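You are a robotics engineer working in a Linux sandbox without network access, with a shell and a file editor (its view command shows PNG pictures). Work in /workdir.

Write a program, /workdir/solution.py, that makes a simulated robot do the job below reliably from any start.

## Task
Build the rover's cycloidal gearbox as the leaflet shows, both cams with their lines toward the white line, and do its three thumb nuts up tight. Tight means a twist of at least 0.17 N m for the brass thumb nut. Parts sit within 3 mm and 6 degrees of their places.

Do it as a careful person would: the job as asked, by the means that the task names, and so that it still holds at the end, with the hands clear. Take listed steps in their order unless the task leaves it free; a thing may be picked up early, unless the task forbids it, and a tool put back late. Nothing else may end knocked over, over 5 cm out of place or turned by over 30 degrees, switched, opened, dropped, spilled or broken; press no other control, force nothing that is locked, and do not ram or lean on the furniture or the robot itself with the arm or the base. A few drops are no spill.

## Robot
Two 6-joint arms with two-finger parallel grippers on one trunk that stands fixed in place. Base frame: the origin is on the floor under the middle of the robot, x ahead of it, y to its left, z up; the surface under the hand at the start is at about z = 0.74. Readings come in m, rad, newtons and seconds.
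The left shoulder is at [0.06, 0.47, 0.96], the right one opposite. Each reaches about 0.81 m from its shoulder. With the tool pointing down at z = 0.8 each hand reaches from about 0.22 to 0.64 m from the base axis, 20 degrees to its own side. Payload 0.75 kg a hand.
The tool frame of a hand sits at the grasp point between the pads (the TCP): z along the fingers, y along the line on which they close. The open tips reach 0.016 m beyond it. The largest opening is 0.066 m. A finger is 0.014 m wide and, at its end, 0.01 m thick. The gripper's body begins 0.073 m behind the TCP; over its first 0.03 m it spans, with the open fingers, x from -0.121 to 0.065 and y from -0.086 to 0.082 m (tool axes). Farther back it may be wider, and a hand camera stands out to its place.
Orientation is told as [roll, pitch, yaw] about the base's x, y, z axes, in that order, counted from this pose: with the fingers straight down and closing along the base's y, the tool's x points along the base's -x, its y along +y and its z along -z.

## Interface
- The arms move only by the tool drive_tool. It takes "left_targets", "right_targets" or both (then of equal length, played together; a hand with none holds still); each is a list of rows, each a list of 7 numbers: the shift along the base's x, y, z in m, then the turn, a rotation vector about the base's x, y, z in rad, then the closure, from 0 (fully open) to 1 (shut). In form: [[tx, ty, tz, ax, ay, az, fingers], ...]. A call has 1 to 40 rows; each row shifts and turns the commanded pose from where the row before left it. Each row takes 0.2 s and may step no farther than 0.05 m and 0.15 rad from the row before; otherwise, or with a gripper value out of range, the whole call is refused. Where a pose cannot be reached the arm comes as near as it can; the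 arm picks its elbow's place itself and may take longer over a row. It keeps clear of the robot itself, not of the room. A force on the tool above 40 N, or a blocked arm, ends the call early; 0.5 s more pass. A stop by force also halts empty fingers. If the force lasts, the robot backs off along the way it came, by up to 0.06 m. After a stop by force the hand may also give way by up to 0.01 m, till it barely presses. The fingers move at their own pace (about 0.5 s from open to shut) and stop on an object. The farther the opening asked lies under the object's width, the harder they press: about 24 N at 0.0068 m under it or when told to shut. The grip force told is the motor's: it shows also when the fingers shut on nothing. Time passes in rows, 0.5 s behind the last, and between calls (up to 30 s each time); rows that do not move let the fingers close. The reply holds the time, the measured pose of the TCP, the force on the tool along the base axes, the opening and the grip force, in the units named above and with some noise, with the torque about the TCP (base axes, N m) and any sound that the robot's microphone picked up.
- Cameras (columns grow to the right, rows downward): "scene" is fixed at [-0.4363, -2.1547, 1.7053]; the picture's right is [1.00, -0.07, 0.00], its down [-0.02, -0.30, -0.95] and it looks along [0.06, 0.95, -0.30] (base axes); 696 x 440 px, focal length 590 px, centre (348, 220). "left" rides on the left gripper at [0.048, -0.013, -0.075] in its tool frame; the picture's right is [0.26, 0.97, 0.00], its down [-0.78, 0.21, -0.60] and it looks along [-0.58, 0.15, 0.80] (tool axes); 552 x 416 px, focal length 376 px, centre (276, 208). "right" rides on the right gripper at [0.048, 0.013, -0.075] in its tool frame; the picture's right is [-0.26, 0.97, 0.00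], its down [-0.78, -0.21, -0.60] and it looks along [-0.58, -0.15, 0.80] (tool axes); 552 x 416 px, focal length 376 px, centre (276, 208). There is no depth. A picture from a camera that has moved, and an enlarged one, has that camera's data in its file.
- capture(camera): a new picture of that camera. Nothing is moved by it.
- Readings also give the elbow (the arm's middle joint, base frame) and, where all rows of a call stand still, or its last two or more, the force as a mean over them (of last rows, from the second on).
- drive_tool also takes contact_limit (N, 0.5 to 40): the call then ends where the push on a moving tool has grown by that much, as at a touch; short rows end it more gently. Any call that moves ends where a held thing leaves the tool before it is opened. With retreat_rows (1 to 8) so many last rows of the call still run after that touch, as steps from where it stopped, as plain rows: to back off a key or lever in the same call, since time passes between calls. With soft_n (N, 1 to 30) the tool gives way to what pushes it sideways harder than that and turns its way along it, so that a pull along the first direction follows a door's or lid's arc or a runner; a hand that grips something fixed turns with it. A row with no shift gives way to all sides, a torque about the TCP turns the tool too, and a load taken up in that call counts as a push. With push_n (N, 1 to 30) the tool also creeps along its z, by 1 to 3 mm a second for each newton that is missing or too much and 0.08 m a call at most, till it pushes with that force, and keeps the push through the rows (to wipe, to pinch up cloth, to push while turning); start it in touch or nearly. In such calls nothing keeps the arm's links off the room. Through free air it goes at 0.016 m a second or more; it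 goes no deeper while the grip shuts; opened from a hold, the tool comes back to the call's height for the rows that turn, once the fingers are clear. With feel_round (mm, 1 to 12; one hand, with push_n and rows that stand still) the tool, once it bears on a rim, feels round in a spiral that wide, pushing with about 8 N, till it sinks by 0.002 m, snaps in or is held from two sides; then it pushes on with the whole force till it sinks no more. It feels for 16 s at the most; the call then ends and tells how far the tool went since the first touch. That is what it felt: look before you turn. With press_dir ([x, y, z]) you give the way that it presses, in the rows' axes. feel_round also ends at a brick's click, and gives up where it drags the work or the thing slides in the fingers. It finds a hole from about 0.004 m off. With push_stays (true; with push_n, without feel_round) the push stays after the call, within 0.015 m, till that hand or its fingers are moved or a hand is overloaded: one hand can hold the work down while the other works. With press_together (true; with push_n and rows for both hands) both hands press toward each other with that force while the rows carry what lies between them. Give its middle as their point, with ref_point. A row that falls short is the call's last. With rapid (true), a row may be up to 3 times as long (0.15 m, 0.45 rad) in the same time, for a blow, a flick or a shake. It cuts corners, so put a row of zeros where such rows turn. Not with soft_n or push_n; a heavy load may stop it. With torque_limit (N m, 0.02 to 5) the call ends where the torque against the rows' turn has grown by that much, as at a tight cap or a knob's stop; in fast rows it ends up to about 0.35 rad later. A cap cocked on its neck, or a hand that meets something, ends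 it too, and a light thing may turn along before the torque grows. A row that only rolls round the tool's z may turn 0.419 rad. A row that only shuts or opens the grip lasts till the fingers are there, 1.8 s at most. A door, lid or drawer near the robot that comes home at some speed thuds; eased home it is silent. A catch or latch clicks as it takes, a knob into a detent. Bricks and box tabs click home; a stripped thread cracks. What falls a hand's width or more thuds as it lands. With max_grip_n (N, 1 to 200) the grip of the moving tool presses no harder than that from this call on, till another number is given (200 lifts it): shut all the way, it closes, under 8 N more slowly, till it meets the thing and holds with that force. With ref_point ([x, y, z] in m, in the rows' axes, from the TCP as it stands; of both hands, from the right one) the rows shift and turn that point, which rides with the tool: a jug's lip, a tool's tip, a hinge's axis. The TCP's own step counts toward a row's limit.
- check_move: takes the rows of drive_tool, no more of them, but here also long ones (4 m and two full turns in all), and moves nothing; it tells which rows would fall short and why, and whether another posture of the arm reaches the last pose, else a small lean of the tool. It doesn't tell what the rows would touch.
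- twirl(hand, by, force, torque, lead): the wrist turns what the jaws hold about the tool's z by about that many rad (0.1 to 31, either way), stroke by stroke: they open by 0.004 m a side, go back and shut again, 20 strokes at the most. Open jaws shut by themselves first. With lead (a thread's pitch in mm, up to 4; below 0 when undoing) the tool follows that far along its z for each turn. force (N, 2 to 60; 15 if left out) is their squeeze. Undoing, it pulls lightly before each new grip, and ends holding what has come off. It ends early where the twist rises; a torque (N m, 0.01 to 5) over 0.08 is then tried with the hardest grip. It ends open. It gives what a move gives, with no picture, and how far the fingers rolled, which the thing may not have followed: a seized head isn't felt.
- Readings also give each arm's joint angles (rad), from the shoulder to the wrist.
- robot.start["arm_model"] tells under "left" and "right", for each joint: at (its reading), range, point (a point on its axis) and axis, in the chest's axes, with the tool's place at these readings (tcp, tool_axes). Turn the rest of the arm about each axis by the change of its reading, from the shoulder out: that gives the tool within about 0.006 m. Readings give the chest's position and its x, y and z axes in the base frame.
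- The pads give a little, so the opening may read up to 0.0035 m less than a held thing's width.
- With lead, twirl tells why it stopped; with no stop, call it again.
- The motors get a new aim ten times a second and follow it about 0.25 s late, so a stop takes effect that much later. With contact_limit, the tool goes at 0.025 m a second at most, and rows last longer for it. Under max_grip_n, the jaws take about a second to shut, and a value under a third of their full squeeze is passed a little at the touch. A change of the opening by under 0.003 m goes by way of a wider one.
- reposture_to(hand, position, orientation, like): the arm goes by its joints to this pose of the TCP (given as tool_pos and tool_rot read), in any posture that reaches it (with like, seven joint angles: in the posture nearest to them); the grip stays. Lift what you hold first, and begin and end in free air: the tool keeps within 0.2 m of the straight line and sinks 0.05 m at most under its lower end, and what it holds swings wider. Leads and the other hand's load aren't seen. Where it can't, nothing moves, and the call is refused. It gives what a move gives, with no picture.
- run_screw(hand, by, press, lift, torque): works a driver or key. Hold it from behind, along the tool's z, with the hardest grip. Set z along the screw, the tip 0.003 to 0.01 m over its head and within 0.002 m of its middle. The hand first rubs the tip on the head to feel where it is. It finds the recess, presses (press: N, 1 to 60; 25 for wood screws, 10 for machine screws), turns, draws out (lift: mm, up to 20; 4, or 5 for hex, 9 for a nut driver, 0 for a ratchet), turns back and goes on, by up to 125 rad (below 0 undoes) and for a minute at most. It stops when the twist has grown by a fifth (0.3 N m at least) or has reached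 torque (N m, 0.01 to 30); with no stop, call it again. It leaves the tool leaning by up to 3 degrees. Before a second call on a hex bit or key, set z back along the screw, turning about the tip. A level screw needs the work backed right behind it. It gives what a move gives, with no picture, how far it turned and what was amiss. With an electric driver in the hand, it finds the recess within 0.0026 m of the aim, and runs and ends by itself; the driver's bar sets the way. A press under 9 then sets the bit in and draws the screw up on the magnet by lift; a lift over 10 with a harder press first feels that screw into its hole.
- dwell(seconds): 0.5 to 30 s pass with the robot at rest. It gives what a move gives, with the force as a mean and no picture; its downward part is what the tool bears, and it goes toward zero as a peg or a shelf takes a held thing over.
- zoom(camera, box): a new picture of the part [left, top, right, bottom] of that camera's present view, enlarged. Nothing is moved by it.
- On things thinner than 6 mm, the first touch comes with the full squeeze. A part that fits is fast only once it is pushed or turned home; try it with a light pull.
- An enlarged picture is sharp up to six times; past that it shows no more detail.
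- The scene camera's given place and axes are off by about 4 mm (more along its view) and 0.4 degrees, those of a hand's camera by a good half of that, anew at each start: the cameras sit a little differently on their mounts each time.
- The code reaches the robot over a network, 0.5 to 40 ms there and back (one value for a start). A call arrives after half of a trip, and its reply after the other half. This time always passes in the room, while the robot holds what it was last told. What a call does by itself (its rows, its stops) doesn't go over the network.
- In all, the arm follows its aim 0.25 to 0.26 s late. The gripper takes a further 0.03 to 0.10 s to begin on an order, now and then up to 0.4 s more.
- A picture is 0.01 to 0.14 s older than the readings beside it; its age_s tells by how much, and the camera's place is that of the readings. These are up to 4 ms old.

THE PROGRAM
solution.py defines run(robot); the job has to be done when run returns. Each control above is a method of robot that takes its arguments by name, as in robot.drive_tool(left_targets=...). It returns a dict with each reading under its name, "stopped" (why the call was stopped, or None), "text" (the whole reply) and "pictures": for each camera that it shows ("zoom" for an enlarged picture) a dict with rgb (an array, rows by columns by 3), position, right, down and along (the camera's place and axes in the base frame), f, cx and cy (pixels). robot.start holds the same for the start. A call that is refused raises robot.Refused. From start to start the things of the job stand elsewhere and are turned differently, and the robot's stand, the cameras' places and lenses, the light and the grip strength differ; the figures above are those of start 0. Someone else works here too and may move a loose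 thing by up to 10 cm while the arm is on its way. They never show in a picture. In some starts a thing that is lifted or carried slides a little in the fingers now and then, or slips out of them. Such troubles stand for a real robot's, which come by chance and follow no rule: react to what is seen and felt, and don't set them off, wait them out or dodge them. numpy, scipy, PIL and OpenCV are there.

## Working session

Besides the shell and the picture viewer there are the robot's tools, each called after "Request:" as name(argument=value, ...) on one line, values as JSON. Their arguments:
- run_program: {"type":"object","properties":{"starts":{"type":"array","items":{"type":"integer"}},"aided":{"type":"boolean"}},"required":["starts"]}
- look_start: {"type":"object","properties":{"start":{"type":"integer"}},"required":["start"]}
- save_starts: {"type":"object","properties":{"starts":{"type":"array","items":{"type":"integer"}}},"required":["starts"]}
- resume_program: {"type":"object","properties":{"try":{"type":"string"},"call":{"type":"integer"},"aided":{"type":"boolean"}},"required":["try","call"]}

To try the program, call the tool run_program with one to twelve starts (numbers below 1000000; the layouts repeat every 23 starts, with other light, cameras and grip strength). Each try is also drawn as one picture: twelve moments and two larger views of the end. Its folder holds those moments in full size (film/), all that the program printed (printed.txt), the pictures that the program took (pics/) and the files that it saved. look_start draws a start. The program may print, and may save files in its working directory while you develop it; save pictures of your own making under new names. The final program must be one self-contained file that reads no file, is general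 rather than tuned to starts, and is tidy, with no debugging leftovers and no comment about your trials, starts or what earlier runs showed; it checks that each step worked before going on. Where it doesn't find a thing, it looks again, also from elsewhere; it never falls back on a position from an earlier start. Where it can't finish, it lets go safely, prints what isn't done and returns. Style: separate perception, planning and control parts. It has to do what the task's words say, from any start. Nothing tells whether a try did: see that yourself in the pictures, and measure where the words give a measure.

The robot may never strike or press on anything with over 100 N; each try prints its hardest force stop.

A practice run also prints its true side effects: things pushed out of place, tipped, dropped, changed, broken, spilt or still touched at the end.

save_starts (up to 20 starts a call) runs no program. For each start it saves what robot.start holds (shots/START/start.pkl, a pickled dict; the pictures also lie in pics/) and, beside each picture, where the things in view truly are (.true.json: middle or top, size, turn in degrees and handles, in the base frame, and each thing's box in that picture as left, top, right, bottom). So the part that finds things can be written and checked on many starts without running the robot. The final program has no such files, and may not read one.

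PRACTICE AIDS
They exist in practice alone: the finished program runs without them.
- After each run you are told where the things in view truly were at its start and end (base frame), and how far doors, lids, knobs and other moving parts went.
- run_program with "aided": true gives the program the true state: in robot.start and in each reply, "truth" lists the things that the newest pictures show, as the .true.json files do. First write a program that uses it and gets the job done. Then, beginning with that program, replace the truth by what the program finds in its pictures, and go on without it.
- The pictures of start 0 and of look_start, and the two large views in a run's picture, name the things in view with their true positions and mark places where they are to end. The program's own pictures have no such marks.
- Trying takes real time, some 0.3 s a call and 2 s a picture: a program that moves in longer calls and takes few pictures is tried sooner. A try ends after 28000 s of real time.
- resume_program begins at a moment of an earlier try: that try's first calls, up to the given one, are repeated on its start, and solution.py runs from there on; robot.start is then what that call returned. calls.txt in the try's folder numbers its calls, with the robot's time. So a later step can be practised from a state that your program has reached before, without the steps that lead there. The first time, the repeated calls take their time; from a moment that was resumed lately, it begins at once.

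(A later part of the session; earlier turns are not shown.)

View /workdir/pics/a.png

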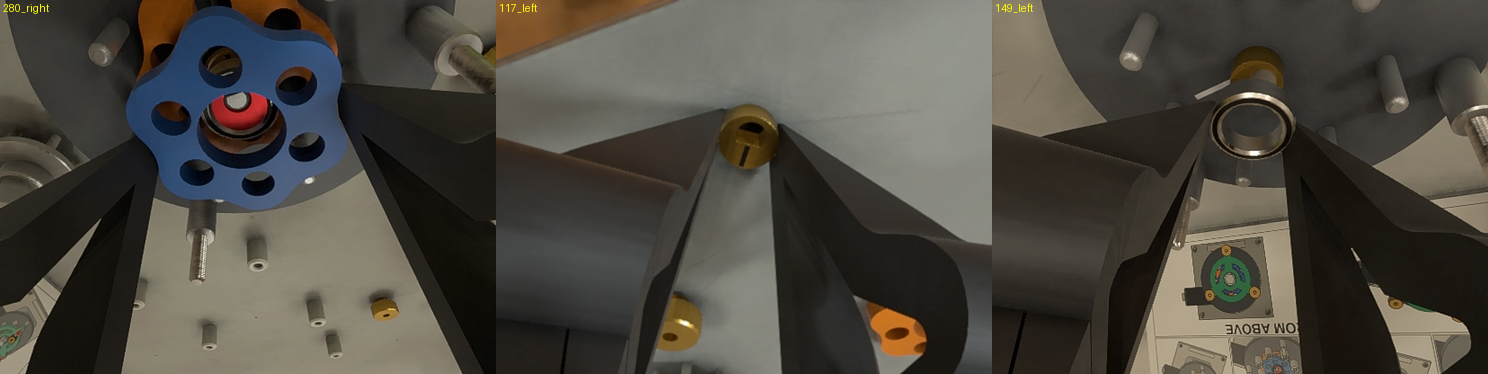

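```bash
cd /workdir; ls; wc -l src/*; cat src/00_head.py src/10_geometry.py src/20_shape.py
```

```text
dev
pics
runs
shots
solution.py
src
start0
   23 src/00_head.py
   65 src/10_geometry.py
  104 src/20_shape.py
  183 src/22_parts.py
   39 src/24_kinds.py
  188 src/30_fit.py
   81 src/32_find.py
   76 src/34_parts_find.py
   54 src/36_calibration.py
   94 src/40_linkage.py
   64 src/42_room.py
  195 src/44_plan.py
  158 src/50_arm.py
  157 src/52_hand.py
  101 src/60_job.py
 1582 total
"""Builds the cycloidal gearbox with two soft-jointed arms and their hand cameras.

Lengths are in mm and angles in rad, except at the robot's interface. A pose is a 4 x 4 matrix.
The file has five parts: geometry, shapes, perception, planning and control.
"""
import itertools
from dataclasses import dataclass, field

import cv2
import numpy as np
from scipy import ndimage
from scipy.optimize import least_squares

TABLE_Z = 740.0
UP = np.array([0.0, 0.0, 1.0])
TURN = 2 * np.pi
DEG = np.pi / 180


class Trouble(Exception):
    """A step did not work out; its text says what was seen or felt."""


# ======================================================================================
# Geometry
# ======================================================================================

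def rot(vector):
    return cv2.Rodrigues(np.asarray(vector, float))[0]


def rotvec(matrix):
    return cv2.Rodrigues(np.ascontiguousarray(matrix[:3, :3]))[0].ravel()


def pose_of(position=(0, 0, 0), matrix=None, yaw=0.0):
    pose = np.eye(4)
    pose[:3, :3] = rot(UP * yaw) if matrix is None else matrix
    pose[:3, 3] = position
    return pose


def inverse(pose):
    return pose_of(-pose[:3, :3].T @ pose[:3, 3], pose[:3, :3].T)


def apply(pose, points):
    return np.asarray(points, float) @ pose[:3, :3].T + pose[:3, 3]


def nudged(pose, step):
    """The pose shifted by step[:3] and turned about its own origin by step[3:], in the outer axes."""
    return pose_of(pose[:3, 3] + step[:3], rot(step[3:]) @ pose[:3, :3])


def shifted(pose, shift):
    return pose_of(pose[:3, 3] + shift, pose[:3, :3])


def difference(pose, start):
    """The step that nudges start into pose."""
    return np.r_[pose[:3, 3] - start[:3, 3], rotvec(pose[:3, :3] @ start[:3, :3].T)]


def yaw_of(pose):
    return np.arctan2(pose[1, 0] - pose[0, 1], pose[0, 0] + pose[1, 1])


def lean_of(pose):
    return np.arccos(np.clip(pose[2, 2], -1, 1))


def wrap(angle, period=TURN):
    return (angle + period / 2) % period - period / 2


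def polar(radius, angle):
    return np.stack([radius * np.cos(angle), radius * np.sin(angle)], -1)


def length(vector):
    return np.sqrt(dot(vector, vector))


def dot(a, b):
    return np.einsum("...i,...i", a, b)


# ======================================================================================
# Shapes: what the parts look like and the room that they take
# ======================================================================================

class Shape:
    """A part's edges, and its body as a lower and an upper height over a grid. z is its axis."""

    def __init__(self, radius, cell=0.2):
        self.radius, self.cell = radius, cell
        ticks = np.arange(-radius - 1, radius + 1 + cell / 2, cell, dtype=np.float32)
        self.corner = ticks[0]
        self.x, self.y = np.meshgrid(ticks, ticks, indexing="ij")
        self.r = np.hypot(self.x, self.y)
        self.low, self.high = np.full_like(self.r, np.inf), np.full_like(self.r, -np.inf)
        self.points, self.tangents, self.weights = np.zeros((0, 3)), np.zeros((0, 3)), np.zeros(0)
        self.barrels = []
        self.bottom, self.top = np.inf, -np.inf
        self.levels = None

    def solid(self, mask, low, high):
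        self.low = np.where(mask, np.minimum(self.low, low), self.low)
        self.high = np.where(mask, np.maximum(self.high, high), self.high)
        self.bottom, self.top = float(self.low.min()), float(self.high.max())

    def within(self, outline):
        mask = np.zeros(self.r.shape, np.uint8)
        cv2.fillPoly(mask, [np.round((outline[:, ::-1] - self.corner) / self.cell * 16).astype(np.int32)], 1, shift=4)
        return ndimage.binary_erosion(mask)

    def line(self, start, end, weight=1.0, step=0.7):
        start, end = np.array(start, float), np.array(end, float)
        count = max(2, int(length(end - start) / step))
        share = (np.arange(count) + 0.5) / count
        self._edge(start + share[:, None] * (end - start), np.tile(end - start, (count, 1)), weight)

    def polygon(self, corners, z, weight=1.0, step=0.7):
        for a, b in zip(corners, np.roll(corners, -1, 0)):
            self.line((*a, z), (*b, z), weight, step)

    def curve(self, outline, z, weight=1.0, keep=slice(None)):
        points = np.c_[outline, np.full(len(outline), z)]
        self._edge(points[keep], (np.roll(points, -1, 0) - np.roll(points, 1, 0))[keep], weight)

    def circle(self, radius, z, at=(0, 0), weight=1.0, step=0.8):
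        self.curve(ring(radius, at, step), z, weight)

    def barrel(self, radius, low, high, at=(0, 0), weight=1.0):
        """An upright cylinder, whose two side outlines depend on where it is seen from."""
        self.barrels.append((np.array(at, float), radius, np.arange(low + 0.5, high, 0.8), weight))

    def _edge(self, points, tangents, weight):
        self.points = np.vstack([self.points, points])
        self.tangents = np.vstack([self.tangents, tangents / length(tangents)[:, None]])
        self.weights = np.r_[self.weights, np.full(len(points), weight)]

    def edges_from(self, eye):
        """Points, tangents and weights of all edges, for an eye in the part's frame."""
        points, tangents, weights = [self.points], [self.tangents], [self.weights]
        for at, radius, heights, weight in self.barrels:
            way = eye[:2] - at
            if length(way) > 1.5 * radius:
                for side in (-1, 1):
                    xy = at + polar(radius, np.arctan2(way[1], way[0]) + side * np.arccos(radius / length(way)))
                    points.append(np.c_[np.tile(xy, (len(heights), 1)), heights])
                    tangents.append(np.tile(UP, (len(heights), 1)))
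                    weights.append(np.full(len(heights), weight))
        return np.vstack(points), np.vstack(tangents), np.concatenate(weights)

    def contains(self, points):
        i, j = (np.clip(((points[..., k] - self.corner) / self.cell + 0.5).astype(int), 0, len(self.r) - 1) for k in (0, 1))
        return (points[..., 2] > self.low[i, j] + 0.05) & (points[..., 2] < self.high[i, j] - 0.05)

    def room(self, points):
        """How far the points are from the body and all that is under it; a gap from above counts threefold."""
        if self.levels is None:
            self.levels = [(top, ndimage.distance_transform_edt(self.high < top) * self.cell)
                           for top in np.unique(self.high[self.high > -np.inf])]
        inside = np.clip(points[..., :2], self.corner, -self.corner - self.cell)
        i, j = np.moveaxis(((inside - self.corner) / self.cell + 0.5).astype(int), -1, 0)
        beyond = np.maximum(length(points[..., :2]) - length(inside), 0)
        return np.min([np.hypot(aside[i, j] + beyond, 3 * np.maximum(points[..., 2] - top, 0)) for top, aside in self.levels], 0)

    def hides(self, points, eye):
        """Which of the points the body hides from the eye; all are in the part's frame."""
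        rays = eye - points
        rays /= length(rays)[:, None]
        to_middle = UP * (self.bottom + self.top) / 2 - points
        along = (to_middle * rays).sum(1)
        half = np.sqrt(np.maximum(self.radius ** 2 + (self.top - self.bottom) ** 2 / 4 - length(to_middle) ** 2 + along ** 2, 0))
        rise = np.where(abs(rays[:, 2]) < 1e-6, 1e-6, rays[:, 2])
        planes = np.sort((np.array([[self.bottom], [self.top]]) - points[:, 2]) / rise, 0)
        near = np.maximum(np.maximum(along - half, planes[0]), 0.6)
        far = np.minimum(along + half, planes[1])
        hidden, test = np.zeros(len(points), bool), far > near
        if test.any():
            steps = near[test, None] + (far - near)[test, None] * np.linspace(0, 1, 48) ** 1.5
            hidden[test] = self.contains(points[test, None] + steps[..., None] * rays[test, None]).any(1)
        return hidden


def ring(radius, at=(0, 0), step=0.8):
    return at + polar(radius, np.linspace(0, TURN, max(12, int(TURN * radius / step)), endpoint=False))
```

```bash
cd /workdir; cat src/22_parts.py src/24_kinds.py
```

```text
PLATE_Z = TABLE_Z + 56.0
ECCENTRIC = 2.5
LAYER = 8.0
PINS = polar(38.0, np.arange(7) * TURN / 7)
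STUDS = polar(60.0, 30 * DEG + np.arange(3) * TURN / 3)
DRIVE_HOLES = polar(20.0, np.arange(6) * TURN / 6)
SHOULDER_Z, STUD_TOP = 22.4, 43.9
TIP_X, TIP_Z = 3.6, 15.6


def d_outline(radius, flat, x=0.0):
    outline = ring(radius, step=0.5)
    return np.c_[np.minimum(outline[:, 0], flat) + x, outline[:, 1]]


def bar(x0, x1, half):
    return np.array([[x0, -half], [x1, -half], [x1, half], [x0, half]])


def housing_shape():
    """The plate with its shaft, pins and studs. The origin is the shaft's foot; x runs along the white line."""
    shape = Shape(70, 0.25)
    shape.solid(shape.r < 68.6, -7.4, 0)
    shape.circle(68.95, -0.6)
    shape.circle(68.95, -7.4, weight=0.6)
    shape.polygon(bar(5.9, 28.0, 1.05), 0.1, weight=2)
    for at in PINS:
        shape.solid(np.hypot(shape.x - at[0], shape.y - at[1]) < 2.8, 0, 20.6)
        shape.barrel(3, 0, 19.8, at)
        shape.circle(3, 0, at, 0.7)
        shape.circle(3, 19.9, at)
    for at in STUDS:
        distance = np.hypot(shape.x - at[0], shape.y - at[1])
        shape.solid(distance < 5.8, 0, SHOULDER_Z - 0.4)
        shape.solid(distance < 2.75, 0, STUD_TOP - 0.4)
        shape.barrel(6, 0, SHOULDER_Z - 0.5, at)
        shape.circle(6, 0, at, 0.7)
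        shape.circle(6, SHOULDER_Z - 0.5, at)
        shape.barrel(2.92, SHOULDER_Z, STUD_TOP - 1, at)
        shape.circle(2.05, STUD_TOP, at, 0.6)
    shaft = d_outline(4, 2.55)
    shape.solid(shape.within(shaft), 0, 15.2)
    shape.curve(shaft, 0, 0.7)
    shape.curve(shaft, 15.15)
    shape.barrel(4, 0, 15, weight=0.5)
    return shape


def stand_shape():
    """The foot and the motor under the housing's plate, in the housing's frame."""
    shape = Shape(130, 1.0)
    shape.solid((abs(shape.x) < 88) & (abs(shape.y) < 83), -56, -46)
    shape.solid((shape.x > 0) & (shape.x < 116) & (abs(shape.y - 25) < 22), -50, -12)
    return shape


def cam_shape(hole_x, line_from):
    shape, hole = Shape(8.7, 0.1), d_outline(4.3, 2.82, hole_x)
    shape.solid((shape.r < 8.5) & ~ndimage.binary_dilation(shape.within(hole), iterations=3), 0, LAYER)
    shape.circle(8.6, LAYER, step=0.5)
    shape.circle(8.6, 0, step=0.5)
    shape.barrel(8.6, 0, LAYER)
    shape.curve(hole, LAYER)
    shape.polygon(bar(line_from, 8.15, 0.8), LAYER + 0.1, step=0.5)
    return shape


def bearing_shape():
    shape = Shape(12.7, 0.1)
    shape.solid((shape.r < 12.45) & (shape.r > 9.0), 0.8, LAYER - 0.85)
    shape.solid((shape.r < 11.7) & (shape.r > 9.8), 0, LAYER)
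    for radius, z, weight in ((12.55, 7.15, 0.6), (12.55, 0.7, 0.6), (10.0, 8, 1), (11.45, 8, 1), (8.87, 7.2, 0.6), (8.87, 0.8, 0.6)):
        shape.circle(radius, z, weight=weight, step=0.6)
    shape.barrel(12.55, 0.8, 7.2)
    return shape


def disc_shape(valley):
    """A six-lobed cycloid with a valley at this angle; the drive holes begin on x."""
    t = np.linspace(0, TURN, 264, endpoint=False)
    path, normal = 38 * np.exp(1j * t) - ECCENTRIC * np.exp(7j * t), 38 * np.exp(1j * t) - 7 * ECCENTRIC * np.exp(7j * t)
    rim = (path - 8.4 * normal / abs(normal)) * np.exp(1j * valley)
    shape, outline = Shape(32.2, 0.15), np.c_[rim.real, rim.imag]
    body = shape.within(outline) & (shape.r > 13.0)
    for z in (0, LAYER):
        shape.curve(outline, z)
        shape.circle(12.85, z)
        for at in DRIVE_HOLES:
            shape.circle(5.4, z, at, 1 if z else 0.5)
            body &= np.hypot(shape.x - at[0], shape.y - at[1]) > 5.55
    shape.solid(body, 0, LAYER)
    return shape


def roller_shape():
    shape = Shape(8.1, 0.1)
    shape.solid((shape.r < 7.9) & (shape.r > 3.4), 1.4, 20.5)
    shape.solid((shape.r < 6.4) & (shape.r > 4.4), 0, 22)
    for radius, z, weight in ((8, 20.5, 1), (8, 1.4, 1), (6.5, 22, 0.6), (4.3, 22, 0.6), (3.3, 21, 1.3)):
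        shape.circle(radius, z, weight=weight, step=0.5)
    shape.barrel(8, 1.5, 20.5)
    return shape


def hub_shape():
    shape, hexagon = Shape(25.7, 0.15), polar(10.9, np.arange(6) * TURN / 6)
    shape.solid(shape.r < 25.35, 14.9, 18.7)
    shape.solid(shape.r < 12.7, 14.9, 28.7)
    shape.solid(shape.within(hexagon), 14.9, 45.6)
    for radius, z, weight in ((25.5, 14.9, 1), (25.5, 18.75, 1), (24.85, 19.4, 0.5), (12.85, 19.4, 0.6), (12.85, 28.7, 0.7)):
        shape.circle(radius, z, weight=weight)
    shape.barrel(12.85, 19.4, 28.7)
    shape.polygon(hexagon * 0.955, 46, 2)
    for corner in hexagon:
        shape.line((*corner, 31), (*corner, 45))
    for at in DRIVE_HOLES:
        shape.solid(np.hypot(shape.x - at[0], shape.y - at[1]) < 2.35, 0.3, 15)
        shape.barrel(2.5, 1.5, 15, at, 1.5)
    return shape


def cover_shape():
    """Two rings and three arms; the first arm lies along x."""
    shape = Shape(69.2, 0.25)
    body = (shape.r < 46.9) & (shape.r > 34.3) | (shape.r < 23.4)
    for angle in np.arange(3) * TURN / 3:
        turn = rot(UP * angle)[:2, :2]
        u, v = (turn[0, k] * shape.x + turn[1, k] * shape.y for k in (0, 1))
        body = (body | (np.hypot(u - np.clip(u, 0, 60), v) < 8.8)) & (np.hypot(u - 60, v) > 3.7)
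        for z in (0, LAYER):
            shape.circle(3.5, z, turn @ [60, 0], 1.5 if z else 0.5)
            shape.curve((polar(9, np.linspace(-1.5, 1.5, 34)) + [60, 0]) @ turn.T, z, keep=slice(1, -1))
            for side, (start, end) in itertools.product((-9, 9), ((23, 32), (47.5, 59))):
                shape.line((*turn @ [start, side], z), (*turn @ [end, side], z))
            for radius, gap in ((47.15, 0.21), (34.05, 0.29), (23.6, 0.42)):
                shape.curve(polar(radius, angle + np.linspace(gap, TURN / 3 - gap, int(radius * 2))), z, keep=slice(1, -1))
    shape.circle(14.6, 0)
    shape.circle(14.6, LAYER)
    shape.solid(body & (shape.r > 14.85), 0, LAYER)
    return shape


def nut_shape():
    shape = Shape(12.5, 0.1)
    shape.solid((shape.r < 11.8) & (shape.r > 3.45), 5.5, 15)
    shape.solid((shape.r < 11.2) & (shape.r > 3.45), 5.5, 16)
    shape.solid((shape.r < 6.5) & (shape.r > 3.45), 0, 16)
    shape.circle(11.3, 16, step=0.5)
    shape.circle(3.3, 16, weight=1.5, step=0.4)
    shape.circle(12.1, 5.5, weight=0.4)
    shape.barrel(12.2, 6.5, 15, weight=0.5)
    return shape


def finger_corners(opening, side, depth):
    """The corners of one wedge-shaped finger in the tool frame, from its tip back by depth."""
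    return np.array([[x, side * (opening / 2 + y), TIP_Z - d] for d in (0, depth)
                     for x in (TIP_X - 5 - 0.348 * d, TIP_X + 5 + 0.198 * d) for y in (0.05 + 0.094 * d, 1.7 + 0.442 * d)])


def finger_outline(opening, eye):
    """The edges of both fingers' ends that stand against the background."""
    shape = Shape(1)
    shape.solid(shape.r < 0.3, -0.1, 0.1)
    for side in (-1, 1):
        corners = finger_corners(opening, side, 22)
        rays = corners - eye
        hull = cv2.convexHull((rays[:, :2] / rays[:, 2:]).astype(np.float32), returnPoints=False).ravel()
        for a, b in zip(hull, np.roll(hull, -1)):
            if min(a, b) < 4:
                shape.line(corners[a], corners[b], 2 if max(a, b) < 4 else 1)
    return shape


def plate_outline():
    shape = Shape(1)
    shape.solid(shape.r < 0.3, -0.1, 0.1)
    shape.circle(68.95, -0.6)
    return shape


HOUSING, STAND, PLATE = housing_shape(), stand_shape(), plate_outline()


@dataclass(eq=False)
class Kind:
    """A kind of part. It looks the same when turned by period (0 if round)."""
    name: str
    count: int
    shape: Shape
    period: float
    face: float         # the height of the face that it is found by
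    rings: tuple        # the radii of that face's round edges
    tint: tuple         # that face's log red over green, blue over green and green, all over the table's
    tint_spread: tuple

    def __post_init__(self):
        flat = ndimage.binary_erosion(abs(self.shape.high - self.face) < 0.8, iterations=int(0.6 / self.shape.cell))
        spots = np.c_[self.shape.x[flat], self.shape.y[flat], self.shape.high[flat]]
        self.face_points = spots[np.linspace(0, len(spots) - 1, 150).astype(int)]


GOLD_CAM = Kind("gold cam", 1, cam_shape(-ECCENTRIC, 0.7), TURN, 8, (8.6,), (0.24, -0.6, -0.35), (0.2, 0.42, 0.75))
RED_CAM = Kind("red cam", 1, cam_shape(ECCENTRIC, 5.8), TURN, 8, (8.6,), (1.25, 0.06, -1.3), (0.7, 0.25, 0.8))
BEARING = Kind("ball bearing", 2, bearing_shape(), 0, 8, (8.9, 12.4), (0.04, -0.04, -0.42), (0.14, 0.14, 0.6))
ORANGE_DISC = Kind("orange disc", 1, disc_shape(0.0), TURN / 6, 8, (12.85, 31), (0.52, -1.0, -0.25), (0.33, 0.6, 0.45))
BLUE_DISC = Kind("blue disc", 1, disc_shape(TURN / 12), TURN / 6, 8, (12.85, 31), (-0.52, 0.52, -0.43), (0.35, 0.3, 0.45))
ROLLER = Kind("roller", 7, roller_shape(), 0, 22, (3.4, 7.7), (0, 0, 0.35), (0.1, 0.1, 0.27))
HUB = Kind("output hub", 1, hub_shape(), TURN / 6, 18.7, (25.3,), (0.01, 0.01, -0.05), (0.12, 0.13, 0.7))
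COVER = Kind("cover", 1, cover_shape(), TURN / 3, 8, (14.6, 23.6, 34, 47.1), (-0.78, -0.24, -0.07), (0.48, 0.22, 0.45))
NUT = Kind("thumb nut", 3, nut_shape(), 0, 16, (3.3, 11.5), (0.26, -0.72, -0.15), (0.22, 0.42, 0.7))
KINDS = (GOLD_CAM, RED_CAM, BEARING, ORANGE_DISC, BLUE_DISC, ROLLER, HUB, COVER, NUT)


@dataclass(eq=False)
class Part:
    kind: Kind
    pose: np.ndarray
    score: float = 0.0
    placed: bool = False
```

```bash
cd /workdir; cat src/30_fit.py src/32_find.py src/34_parts_find.py src/36_calibration.py
```

```text
# ======================================================================================
# Perception: fitting a shape's edges to pictures
# ======================================================================================

class Picture:
    """A picture with its lens data; free marks the pixels that no finger covers."""

    def __init__(self, data):
        self.rgb = np.ascontiguousarray(data["rgb"])
        self.f = float(data["f"])
        self.centre = np.array([data["cx"], data["cy"]], float) - 0.5
        self.smooth = cv2.GaussianBlur(self.rgb.astype(np.float32), (0, 0), 0.8)
        self.size = np.array(self.rgb.shape[1::-1])
        self.free = np.ones(self.rgb.shape[:2], bool)
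        dx, dy = (cv2.Sobel(self.smooth, cv2.CV_32F, *order, scale=1 / 8) for order in ((1, 0), (0, 1)))
        self.slopes = np.array([dot(dx, dx), dot(dx, dy), dot(dy, dy)])
        self.grain = 0.6 + 2.0 * float(np.percentile(length(dx[::3, ::3]), 35))
        self.maps = {}

    def mask_fingers(self, opening, mount, margin):
        covered = np.zeros(self.free.shape, np.uint8)
        for side in (-1, 1):
            corners = self.project(apply(inverse(mount), finger_corners(opening, side, 76)))
            cv2.fillConvexPoly(covered, cv2.convexHull(np.round(corners).astype(np.int32)), 1)
        self.free = cv2.distanceTransform(1 - covered, cv2.DIST_L2, 3) > margin

    def project(self, points):
        return points[..., :2] / np.maximum(points[..., 2:], 1.0) * self.f + self.centre

    def rays(self, pixels):
        flat = (np.asarray(pixels, float) - self.centre) / self.f
        return np.concatenate([flat, np.ones_like(flat[..., :1])], -1)

    def shows(self, pixels, margin=3):
        inside = ((pixels > margin) & (pixels < self.size - 1 - margin)).all(-1)
        whole = np.clip(np.round(pixels), 0, self.size - 1).astype(int)
        return inside & self.free[whole[..., 1], whole[..., 0]]

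    def colours(self, pixels):
        grid = np.asarray(pixels, np.float32)
        flat = cv2.remap(self.smooth, grid.reshape(-1, grid.shape[-2], 2), None, cv2.INTER_LINEAR, borderMode=cv2.BORDER_REPLICATE)
        return flat.reshape(grid.shape[:-1] + (3,))

    def edge_maps(self, blur):
        """For eight directions of an edge's normal, how clearly such an edge shows at each pixel."""
        if blur not in self.maps:
            cos, sin = polar(1, np.arange(8) * np.pi / 8).T.astype(np.float32)
            across = np.sqrt(abs(np.tensordot(np.c_[cos * cos, 2 * cos * sin, sin * sin], self.slopes, 1)))
            clear = np.maximum(across - np.roll(across, 4, 0), 0)
            self.maps = {blur: np.array([cv2.GaussianBlur(each / (each + 2 * self.grain), (0, 0), blur) * self.free for each in clear])}
        return self.maps[blur]


@dataclass
class Fit:
    pose: np.ndarray
    information: np.ndarray     # what the pictures alone tell, as an inverse covariance of a nudge
    score: float                # the share of the edges in view that were found
    count: int                  # how many edge points were in view


class Trace:
    """The edge points of a shape that one picture can show."""

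    def __init__(self, shape, pose, picture, camera, others=(), most=4000):
        self.picture, self.to_camera = picture, inverse(camera)
        eye = apply(inverse(pose), camera[:3, 3])
        self.points, self.tangents, self.weights = shape.edges_from(eye)
        self.index = np.arange(len(self.points))
        pixels, _, depth = self.at(pose)
        stride = np.maximum(1, np.round(2.5 * depth / (0.8 * picture.f)))
        self.keep(picture.shows(pixels) & (depth > 20) & (self.index % stride == 0))
        self.keep(slice(None, None, 1 + len(self.points) // most))
        self.keep(~shape.hides(self.points, eye))
        for other, place in others:
            points, viewer = apply(inverse(place) @ pose, self.points), apply(inverse(place), camera[:3, 3])
            hidden = other.hides(points, viewer)
            for side in (inverse(place) @ camera)[:3, :2].T:
                hidden |= other.hides(points + 0.5 * side, viewer) | other.hides(points - 0.5 * side, viewer)
            self.keep(~hidden)

    def keep(self, which):
        self.points, self.tangents, self.weights, self.index = (
            a[which] for a in (self.points, self.tangents, self.weights, self.index))

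    def at(self, pose):
        """Pixels, unit normals and depths of the points."""
        seen = self.to_camera @ pose
        points = apply(seen, self.points)
        pixels = self.picture.project(points)
        way = self.picture.project(points + 0.05 * self.tangents @ seen[:3, :3].T) - pixels
        return pixels, way[:, ::-1] * [1, -1] / np.maximum(length(way), 1e-9)[:, None], points[:, 2]

    def match(self, pose, width):
        """Finds for each point the likeliest edge along its normal, some width pixels from it at most."""
        pixels, self.normals, _ = self.at(pose)
        offsets = np.arange(-np.ceil(2 * width) - 1.5, np.ceil(2 * width) + 2, 0.5)
        profile = self.picture.colours(pixels[:, None] + offsets[:, None] * self.normals[:, None])
        slope, offsets = length(profile[:, 2:] - profile[:, :-2]), offsets[1:-1]
        middle = slope[:, 1:-1]
        clear = middle / (middle + 2 * self.picture.grain)
        merit = ((middle >= slope[:, :-2]) & (middle > slope[:, 2:])) * clear * np.exp(-0.5 * (offsets[1:-1] / width) ** 2)
        rows, best = np.arange(len(pixels)), merit.argmax(1)
        before, peak, after = (slope[rows, best + k] for k in range(3))
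        fine = np.clip(0.5 * (before - after) / np.minimum(before - 2 * peak + after, -1e-6), -0.5, 0.5)
        self.found = pixels + (offsets[best + 1] + 0.5 * fine)[:, None] * self.normals
        self.clear = np.clip((peak / self.picture.grain - 0.8) / 1.5, 0, 1) * (merit[rows, best] > 0)

    def linearise(self, pose):
        """Each point's distance in pixels to its edge, and how a nudge of the pose moves the point."""
        arms = self.points @ pose[:3, :3].T
        points = apply(self.to_camera, arms + pose[:3, 3])
        gaps = ((self.found - self.picture.project(points)) * self.normals).sum(1)
        pull = np.c_[self.normals, -(self.normals * points[:, :2]).sum(1) / points[:, 2]] * self.picture.f / points[:, 2:]
        pull = pull @ self.to_camera[:3, :3]
        return gaps, np.c_[pull, np.cross(arms, pull)]


def spread(shift, height=None, lean=DEG, yaw=DEG):
    """The inverse covariance of a nudge, from standard deviations."""
    return np.diag(1 / np.array([shift, shift, shift if height is None else height, lean, lean, yaw], float) ** 2)


def fit_shape(shape, pose, views, prior, others=(), widths=(3, 2, 1.3, 1), expected=None):
    """Refines a pose on (picture, camera pose) views. The prior holds it to the expected pose."""
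    expected = pose if expected is None else expected
    information, found, total, count = np.zeros((6, 6)), 0.0, 0.0, 0
    for number, width in enumerate(widths):
        if number in (0, len(widths) - 2):
            traces = [Trace(shape, pose, picture, camera, others) for picture, camera in views]
            traces = [trace for trace in traces if len(trace.points) > 5]
        if not traces:
            return Fit(pose, np.zeros((6, 6)), 0.0, 0)
        for trace in traces:
            trace.match(pose, width)
        for _ in range(3):
            information, pull, found, total, count = np.zeros((6, 6)), np.zeros(6), 0.0, 0.0, 0
            for trace in traces:
                gaps, rates = trace.linearise(pose)
                weights = trace.weights * trace.clear / (1 + (gaps / (0.6 * width)) ** 2) ** 2
                weights *= 4 / (1 + weights.sum() / 100)
                information += rates.T @ (rates * weights[:, None])
                pull += rates.T @ (gaps * weights)
                found += (trace.weights * trace.clear * (abs(gaps) < 1.1)).sum()
                total, count = total + trace.weights.sum(), count + len(gaps)
            pose = nudged(pose, np.linalg.solve(information + prior, pull - prior @ difference(pose, expected)))
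    return Fit(pose, information, found / total, count)


def about_z(angles):
    return np.outer(angles, UP)


def leans(step, count):
    ticks = np.arange(-count, count + 1)
    return np.array([(x * step, y * step, 0) for x in ticks for y in ticks if np.hypot(x, y) < count + 0.5])


def search_shape(shape, pose, view, reach, turns=((0.0, 0.0, 0.0),), others=(), level=True):
    """The pose, shifted by up to reach and turned by one of the rotation vectors, whose edges show best.

    It shifts level with the table, or else across the line of sight."""
    picture, camera = view
    scale = picture.f / length(pose[:3, 3] - camera[:3, 3])
    step = max(1, int(reach * scale / 24))
    maps = picture.edge_maps(0.6 + 0.6 * step)
    ticks = np.arange(-int(reach * scale / step), int(reach * scale / step) + 1) * step
    shifts = np.array([s for s in itertools.product(ticks, ticks) if np.hypot(*s) <= ticks[-1] + 0.5])
    best = (-1.0, pose, np.zeros(2))
    for turn in np.asarray(turns, float):
        turned = pose @ pose_of(matrix=rot(turn))
        trace = Trace(shape, turned, picture, camera, others, most=600)
        if len(trace.points) > 5:
            pixels, normals, _ = trace.at(turned)
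            bins = np.round(np.arctan2(normals[:, 1], normals[:, 0]) / np.pi * 8).astype(int) % 8
            where = np.clip(np.round(pixels).astype(int)[None] + shifts[:, None], 0, picture.size - 1)
            scores = maps[bins, where[..., 1], where[..., 0]] @ trace.weights / (trace.weights.sum() + 5)
            scores *= 1 - 0.15 * (length(shifts) / max(ticks[-1], 1)) ** 2
            if scores.max() > best[0]:
                best = (scores.max(), turned, shifts[scores.argmax()])
    score, pose, shift = best
    anchor = apply(pose, UP * max(shape.top, 0) * 0.7)
    local = apply(inverse(camera), anchor)
    ray = camera[:3, :3] @ picture.rays(picture.project(local) + shift)
    depth = (anchor[2] - camera[2, 3]) / ray[2] if level else local[2]
    return shifted(pose, camera[:3, 3] + ray * depth - anchor), score


# ======================================================================================
# Perception: finding things
# ======================================================================================

class TopView:
    """The edges that a view shows, laid out on a level plane."""

    def __init__(self, view, z, cell, reach=520.0):
        picture, camera = view
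        self.z, self.cell = z, cell
        rim = [(u, v) for u in np.linspace(0, picture.size[0], 9) for v in np.linspace(0, picture.size[1], 9)]
        rays = picture.rays(rim) @ camera[:3, :3].T
        depths = np.minimum((z - camera[2, 3]) / np.minimum(rays[:, 2], -1e-3), reach / length(rays))
        spots = camera[:2, 3] + rays[:, :2] * depths[:, None]
        self.corner = spots.min(0)
        x, y = np.meshgrid(*(np.arange(a, b + 4 * cell, cell) for a, b in zip(self.corner, spots.max(0))))
        points = apply(inverse(camera), np.dstack([x, y, np.full_like(x, z)]))
        pixels = picture.project(points)
        self.seen = (picture.shows(pixels) & (points[..., 2] > 20) & (length(points) < reach)).astype(np.float32)
        colours = cv2.GaussianBlur(picture.colours(pixels), (0, 0), 0.6)
        dx, dy = (cv2.Sobel(colours, cv2.CV_32F, *order, scale=1 / 8) for order in ((1, 0), (0, 1)))
        doubled = np.dstack([(dx * dx - dy * dy).sum(2), 2 * (dx * dy).sum(2)])
        strength = np.sqrt(length(doubled)) + 1e-6
        self.edges = doubled * (self.seen / strength / (strength + 2 * picture.grain))[..., None]

    def rings(self, radii, least, most=12):
        """Scores and places of the spots round which concentric edges of these radii show best."""
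        half = int(max(radii) / self.cell) + 3
        x, y = np.meshgrid(*[np.arange(-half, half + 1, dtype=np.float32)] * 2)
        weight = sum(np.exp(-0.5 * ((np.hypot(x, y) - r / self.cell) / 0.7) ** 2) / np.sqrt(r) for r in radii)
        weight, angle = weight / weight.sum(), 2 * np.arctan2(y, x)
        total, seen = (sum(cv2.filter2D(layer, -1, kernel, borderType=cv2.BORDER_CONSTANT) for layer, kernel in pairs) for pairs in (
            ((self.edges[..., 0], weight * np.cos(angle)), (self.edges[..., 1], weight * np.sin(angle))), ((self.seen, weight),)))
        scores = total / np.maximum(seen, 0.75)
        rows, columns = np.nonzero((scores > least) & (scores == ndimage.maximum_filter(scores, int(9 / self.cell) | 1)))
        peaks = [(scores[r, c], self.corner + self.cell * np.array([c, r])) for r, c in zip(rows, columns)]
        return sorted(peaks, key=lambda peak: -peak[0])[:most]


def colours_on(view, pose, points):
    """The colours at points of a thing, and which of them the picture shows."""
    picture, camera = view
    pixels = picture.project(apply(inverse(camera) @ pose, points))
    return picture.colours(pixels), picture.shows(pixels)


def white_line_yaw(view, pose):
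    yaws = np.arange(0, TURN, DEG)
    strips = [[apply(pose_of(yaw=yaw), [(x, y, 0) for x in range(8, 28)]) for yaw in yaws] for y in (-3, 0, 3)]
    left, middle, right = (colours_on(view, pose, strip)[0].sum(2) for strip in strips)
    return yaws[np.percentile(middle - np.maximum(left, right), 30, axis=1).argmax()]


def find_housing(view):
    """The housing's fit in a view whose camera pose may be some degrees off, or None."""
    for _, xy in TopView(view, PLATE_Z, 2.5).rings([69], 0.1, 2):
        pose = fit_shape(PLATE, pose_of((*xy, PLATE_Z)), [view], spread(30, 30, 0.3 * DEG, 0.01), widths=(8, 6, 4, 3, 2)).pose
        pose = pose @ pose_of(yaw=white_line_yaw(view, pose))
        for turns in (leans(2 * DEG, 4), about_z(np.arange(-4, 5) * 1.5 * DEG), leans(DEG, 1)):
            pose = search_shape(HOUSING, pose, view, 5, turns, level=False)[0]
        fit = fit_shape(HOUSING, pose, [view], spread(30, 30, 5 * DEG, 5 * DEG), widths=(3, 3, 2, 2, 1.3, 1))
        if fit.score > 0.66 and fit.count > 300:
            return fit
    return None


def track_housing(view, pose, roughly):
    """The housing's fit near the pose where it is expected, or None."""
    pose = search_shape(HOUSING, pose, view, 25 if roughly else 8, about_z(np.arange(-2, 3) * 2 * DEG if roughly else [0.0]), level=False)[0]
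    fit = fit_shape(HOUSING, pose, [view], spread(10, 10, 2 * DEG, 2 * DEG), widths=(4, 3, 2, 2, 1.3, 1))
    return fit if fit.score > 0.66 else None


def find_fingers(picture, opening, mount):
    """The fit of the tool frame to the fingers in a picture, told in the tool frame that the mount gives."""
    shape = finger_outline(opening, mount[:3, 3])
    picture.free[:] = True
    pose = search_shape(shape, np.eye(4), (picture, mount), 7, level=False)[0]
    return fit_shape(shape, pose, [(picture, mount)], spread(5, 5, DEG, DEG), widths=(6, 4, 3, 2, 1.3, 1))


ON_TABLE = spread(10, 0.7, 0.3 * DEG, 20 * DEG)
NEAR_TABLE = spread(10, 0.12, 0.3 * DEG, 20 * DEG)


def has_tint(kind, pose, view):
    """Whether the part's face has its kind's colour, measured against the table round it."""
    around = ring(kind.shape.radius + 9, step=3)
    face, shown = colours_on(view, pose, kind.face_points)
    table, table_shown = colours_on(view, pose, np.c_[around, np.zeros(len(around))])
    if shown.sum() < 20 or table_shown.sum() < 5:
        return False
    red, green, blue = np.log((np.median(face[shown], 0) + 12) / (np.median(table[table_shown], 0) + 12))
    return (abs(np.array([red - green, blue - green, green]) - kind.tint) < kind.tint_spread).all()


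def fit_on_table(kind, pose, view, others, reach, any_yaw=True, prior=ON_TABLE):
    """The fit of a part that stands on the table within reach of a pose."""
    steps = int(kind.period * kind.shape.radius / (2.5 if kind.period < TURN else 1.2)) if any_yaw else 0
    turns = about_z(np.linspace(0, kind.period, steps, endpoint=False) if steps else [0.0])
    pose = search_shape(kind.shape, pose, view, reach, turns, others)[0]
    return fit_shape(kind.shape, pose, [view], prior, others, widths=(2, 1.5, 1.2, 1))


def fit_held(kind, held, view):
    """The fit of a part in the fingers; the view's camera pose and the result are in the tool frame."""
    return fit_shape(kind.shape, held, [view], spread(0.3, 0.3, 0.5 * DEG, 0.5 * DEG))


def fit_at_seat(kind, seat, views, others):
    """The fit of a part that is centred on its seat, but may stand too high, lean or be turned."""
    starts = [shifted(seat, UP * height) for height in (0, 2.5, 5, 8, 12, 16, 21) if height < 2.2 * kind.shape.top]
    fits = [fit_shape(kind.shape, start, views, spread(0.25, 1.5, 2 * DEG, 10 * DEG), others, (2, 1.5, 1.2, 1)) for start in starts]
    return max(fits, key=lambda fit: fit.score * fit.count / (fit.count + 15))


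def spot_parts(view, kinds, housing):
    """The parts of these kinds that one view seems to show on the table."""
    tops, found = {face: TopView(view, TABLE_Z + face, 1.0, 480) for face in {kind.face for kind in kinds}}, []
    for kind in kinds:
        for _, xy in tops[kind.face].rings(kind.rings, 0.12, 10):
            pose = pose_of((*xy, TABLE_Z))
            if in_work_area(pose, housing) and not hidden_by_housing(pose, view, housing) and has_tint(kind, pose, view):
                fit = fit_on_table(kind, pose, view, (), 3)
                if fit.score > 0.45 and has_tint(kind, fit.pose, view):
                    found.append(Part(kind, fit.pose, fit.score))
    return found


def in_work_area(pose, housing):
    x, y = pose[:2, 3] - housing[:2, 3]
    return -215 < x < 300 and abs(y) < 595 and max(abs(x), abs(y)) > 80


def hidden_by_housing(pose, view, housing):
    shares = np.linspace(0, 1, 60)[:, None]
    sight = apply(inverse(housing), pose[:3, 3] + UP * 8 + shares * (view[1][:3, 3] - pose[:3, 3]))
    return ((length(sight[:, :2]) < 68) & (sight[:, 2] < 0)).any()


def merge_sightings(sightings, known):
    """The parts that sightings from several views agree on best, as far as the known parts leave room for them."""
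    groups = []
    for part in sorted(sightings, key=lambda part: -part.score):
        group = next((g for g in groups if g[0].kind is part.kind and length(g[0].pose[:2, 3] - part.pose[:2, 3]) < 12), None)
        groups.append([part]) if group is None else group.append(part)
    parts = list(known)
    for group in sorted(groups, key=lambda g: -g[0].score - 0.3 * sum(max(part.score - 0.62, 0) for part in g[1:4])):
        best = group[0]
        wanted = sum(part.kind is best.kind for part in parts) < best.kind.count
        overlaps = any(length(part.pose[:2, 3] - best.pose[:2, 3]) < part.kind.shape.radius * 0.7 + best.kind.shape.radius * 0.7 + 8 for part in parts)
        if wanted and not overlaps and best.score > 0.6:
            best.pose[:2, 3] = np.median([part.pose[:2, 3] for part in group[:4]], 0)
            parts.append(Part(best.kind, pose_of((*best.pose[:2, 3], TABLE_Z), yaw=yaw_of(best.pose)), best.score))
    return parts


# ======================================================================================
# Perception: where the hands and their cameras truly are
# ======================================================================================

class Calibration:
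    """Finds the arms' joint offsets, the cameras' mounts and the housing's place from sightings.

    The unknowns are six offsets and a nudge of the mount for each arm, then the housing's x, y and yaw."""

    def __init__(self, arms):
        self.arms, self.sightings = list(arms), []
        self.values = np.zeros(27)
        self.prior = 1 / np.r_[np.tile([0.02, 0.025, 0.025, 0.06, 0.06, 0.06, 2.5, 2.5, 2.5, 0.006, 0.006, 0.006], 2), 1e4, 1e4, 1e2] ** 2
        self.housing = None

    def add_fingers(self, arm, fit):
        self._add(arm, None, inverse(arm.mount) @ fit.pose, fit, spread(0.1, lean=0.003, yaw=0.003))

    def add_housing(self, arm, camera, fit):
        if self.housing is None:
            self.values[24:] = (*fit.pose[:2, 3], yaw_of(fit.pose))
        self._add(arm, arm.joints, inverse(camera) @ fit.pose, fit, spread(0.3, lean=0.003, yaw=0.002))

    def _add(self, arm, joints, seen, fit, floor):
        information = np.linalg.inv(np.linalg.inv(fit.information + 1e-9 * floor) + np.linalg.inv(floor))
        self.sightings.append((arm, joints, seen, information))
        for _ in range(3):
            normal, pull = np.diag(self.prior), -self.prior * self.values
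            for sighting in self.sightings:
                miss, rates = self._miss(*sighting[:3])
                weight = sighting[3] / (1 + miss @ sighting[3] @ miss / 30)
                normal, pull = normal + rates.T @ weight @ rates, pull - rates.T @ weight @ miss
            self.values += np.linalg.solve(normal, pull)
        for number, each in enumerate(self.arms):
            each.offsets, each.mount = self.values[12 * number:][:6].copy(), nudged(each.given_mount, self.values[12 * number + 6:][:6])
        if any(sighting[1] is not None for sighting in self.sightings):
            self.housing = pose_of((*self.values[24:26], PLATE_Z), yaw=self.values[26])

    def _miss(self, arm, joints, seen):
        """How far a sighting lies from where the unknowns put it, and how they change that."""
        first, rates = 12 * self.arms.index(arm), np.zeros((6, 27))
        tool, jacobian, true = np.eye(4), np.zeros((6, 6)), np.eye(4)
        if joints is not None:
            tool, jacobian = arm.linkage.forward(joints + self.values[first:first + 6])
            true = pose_of((*self.values[24:26], PLATE_Z), yaw=self.values[26])
            rates[[0, 1, 5], [24, 25, 26]] = -1
        camera = tool @ nudged(arm.given_mount, self.values[first + 6:first + 12])
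        pose = camera @ seen
        for columns, twists, origin in ((first, jacobian, tool), (first + 6, np.kron(np.eye(2), tool[:3, :3]), camera)):
            rates[:, columns:columns + 6] = twists
            rates[:3, columns:columns + 6] += np.cross(twists[3:].T, pose[:3, 3] - origin[:3, 3]).T
        return difference(pose, true), rates
```

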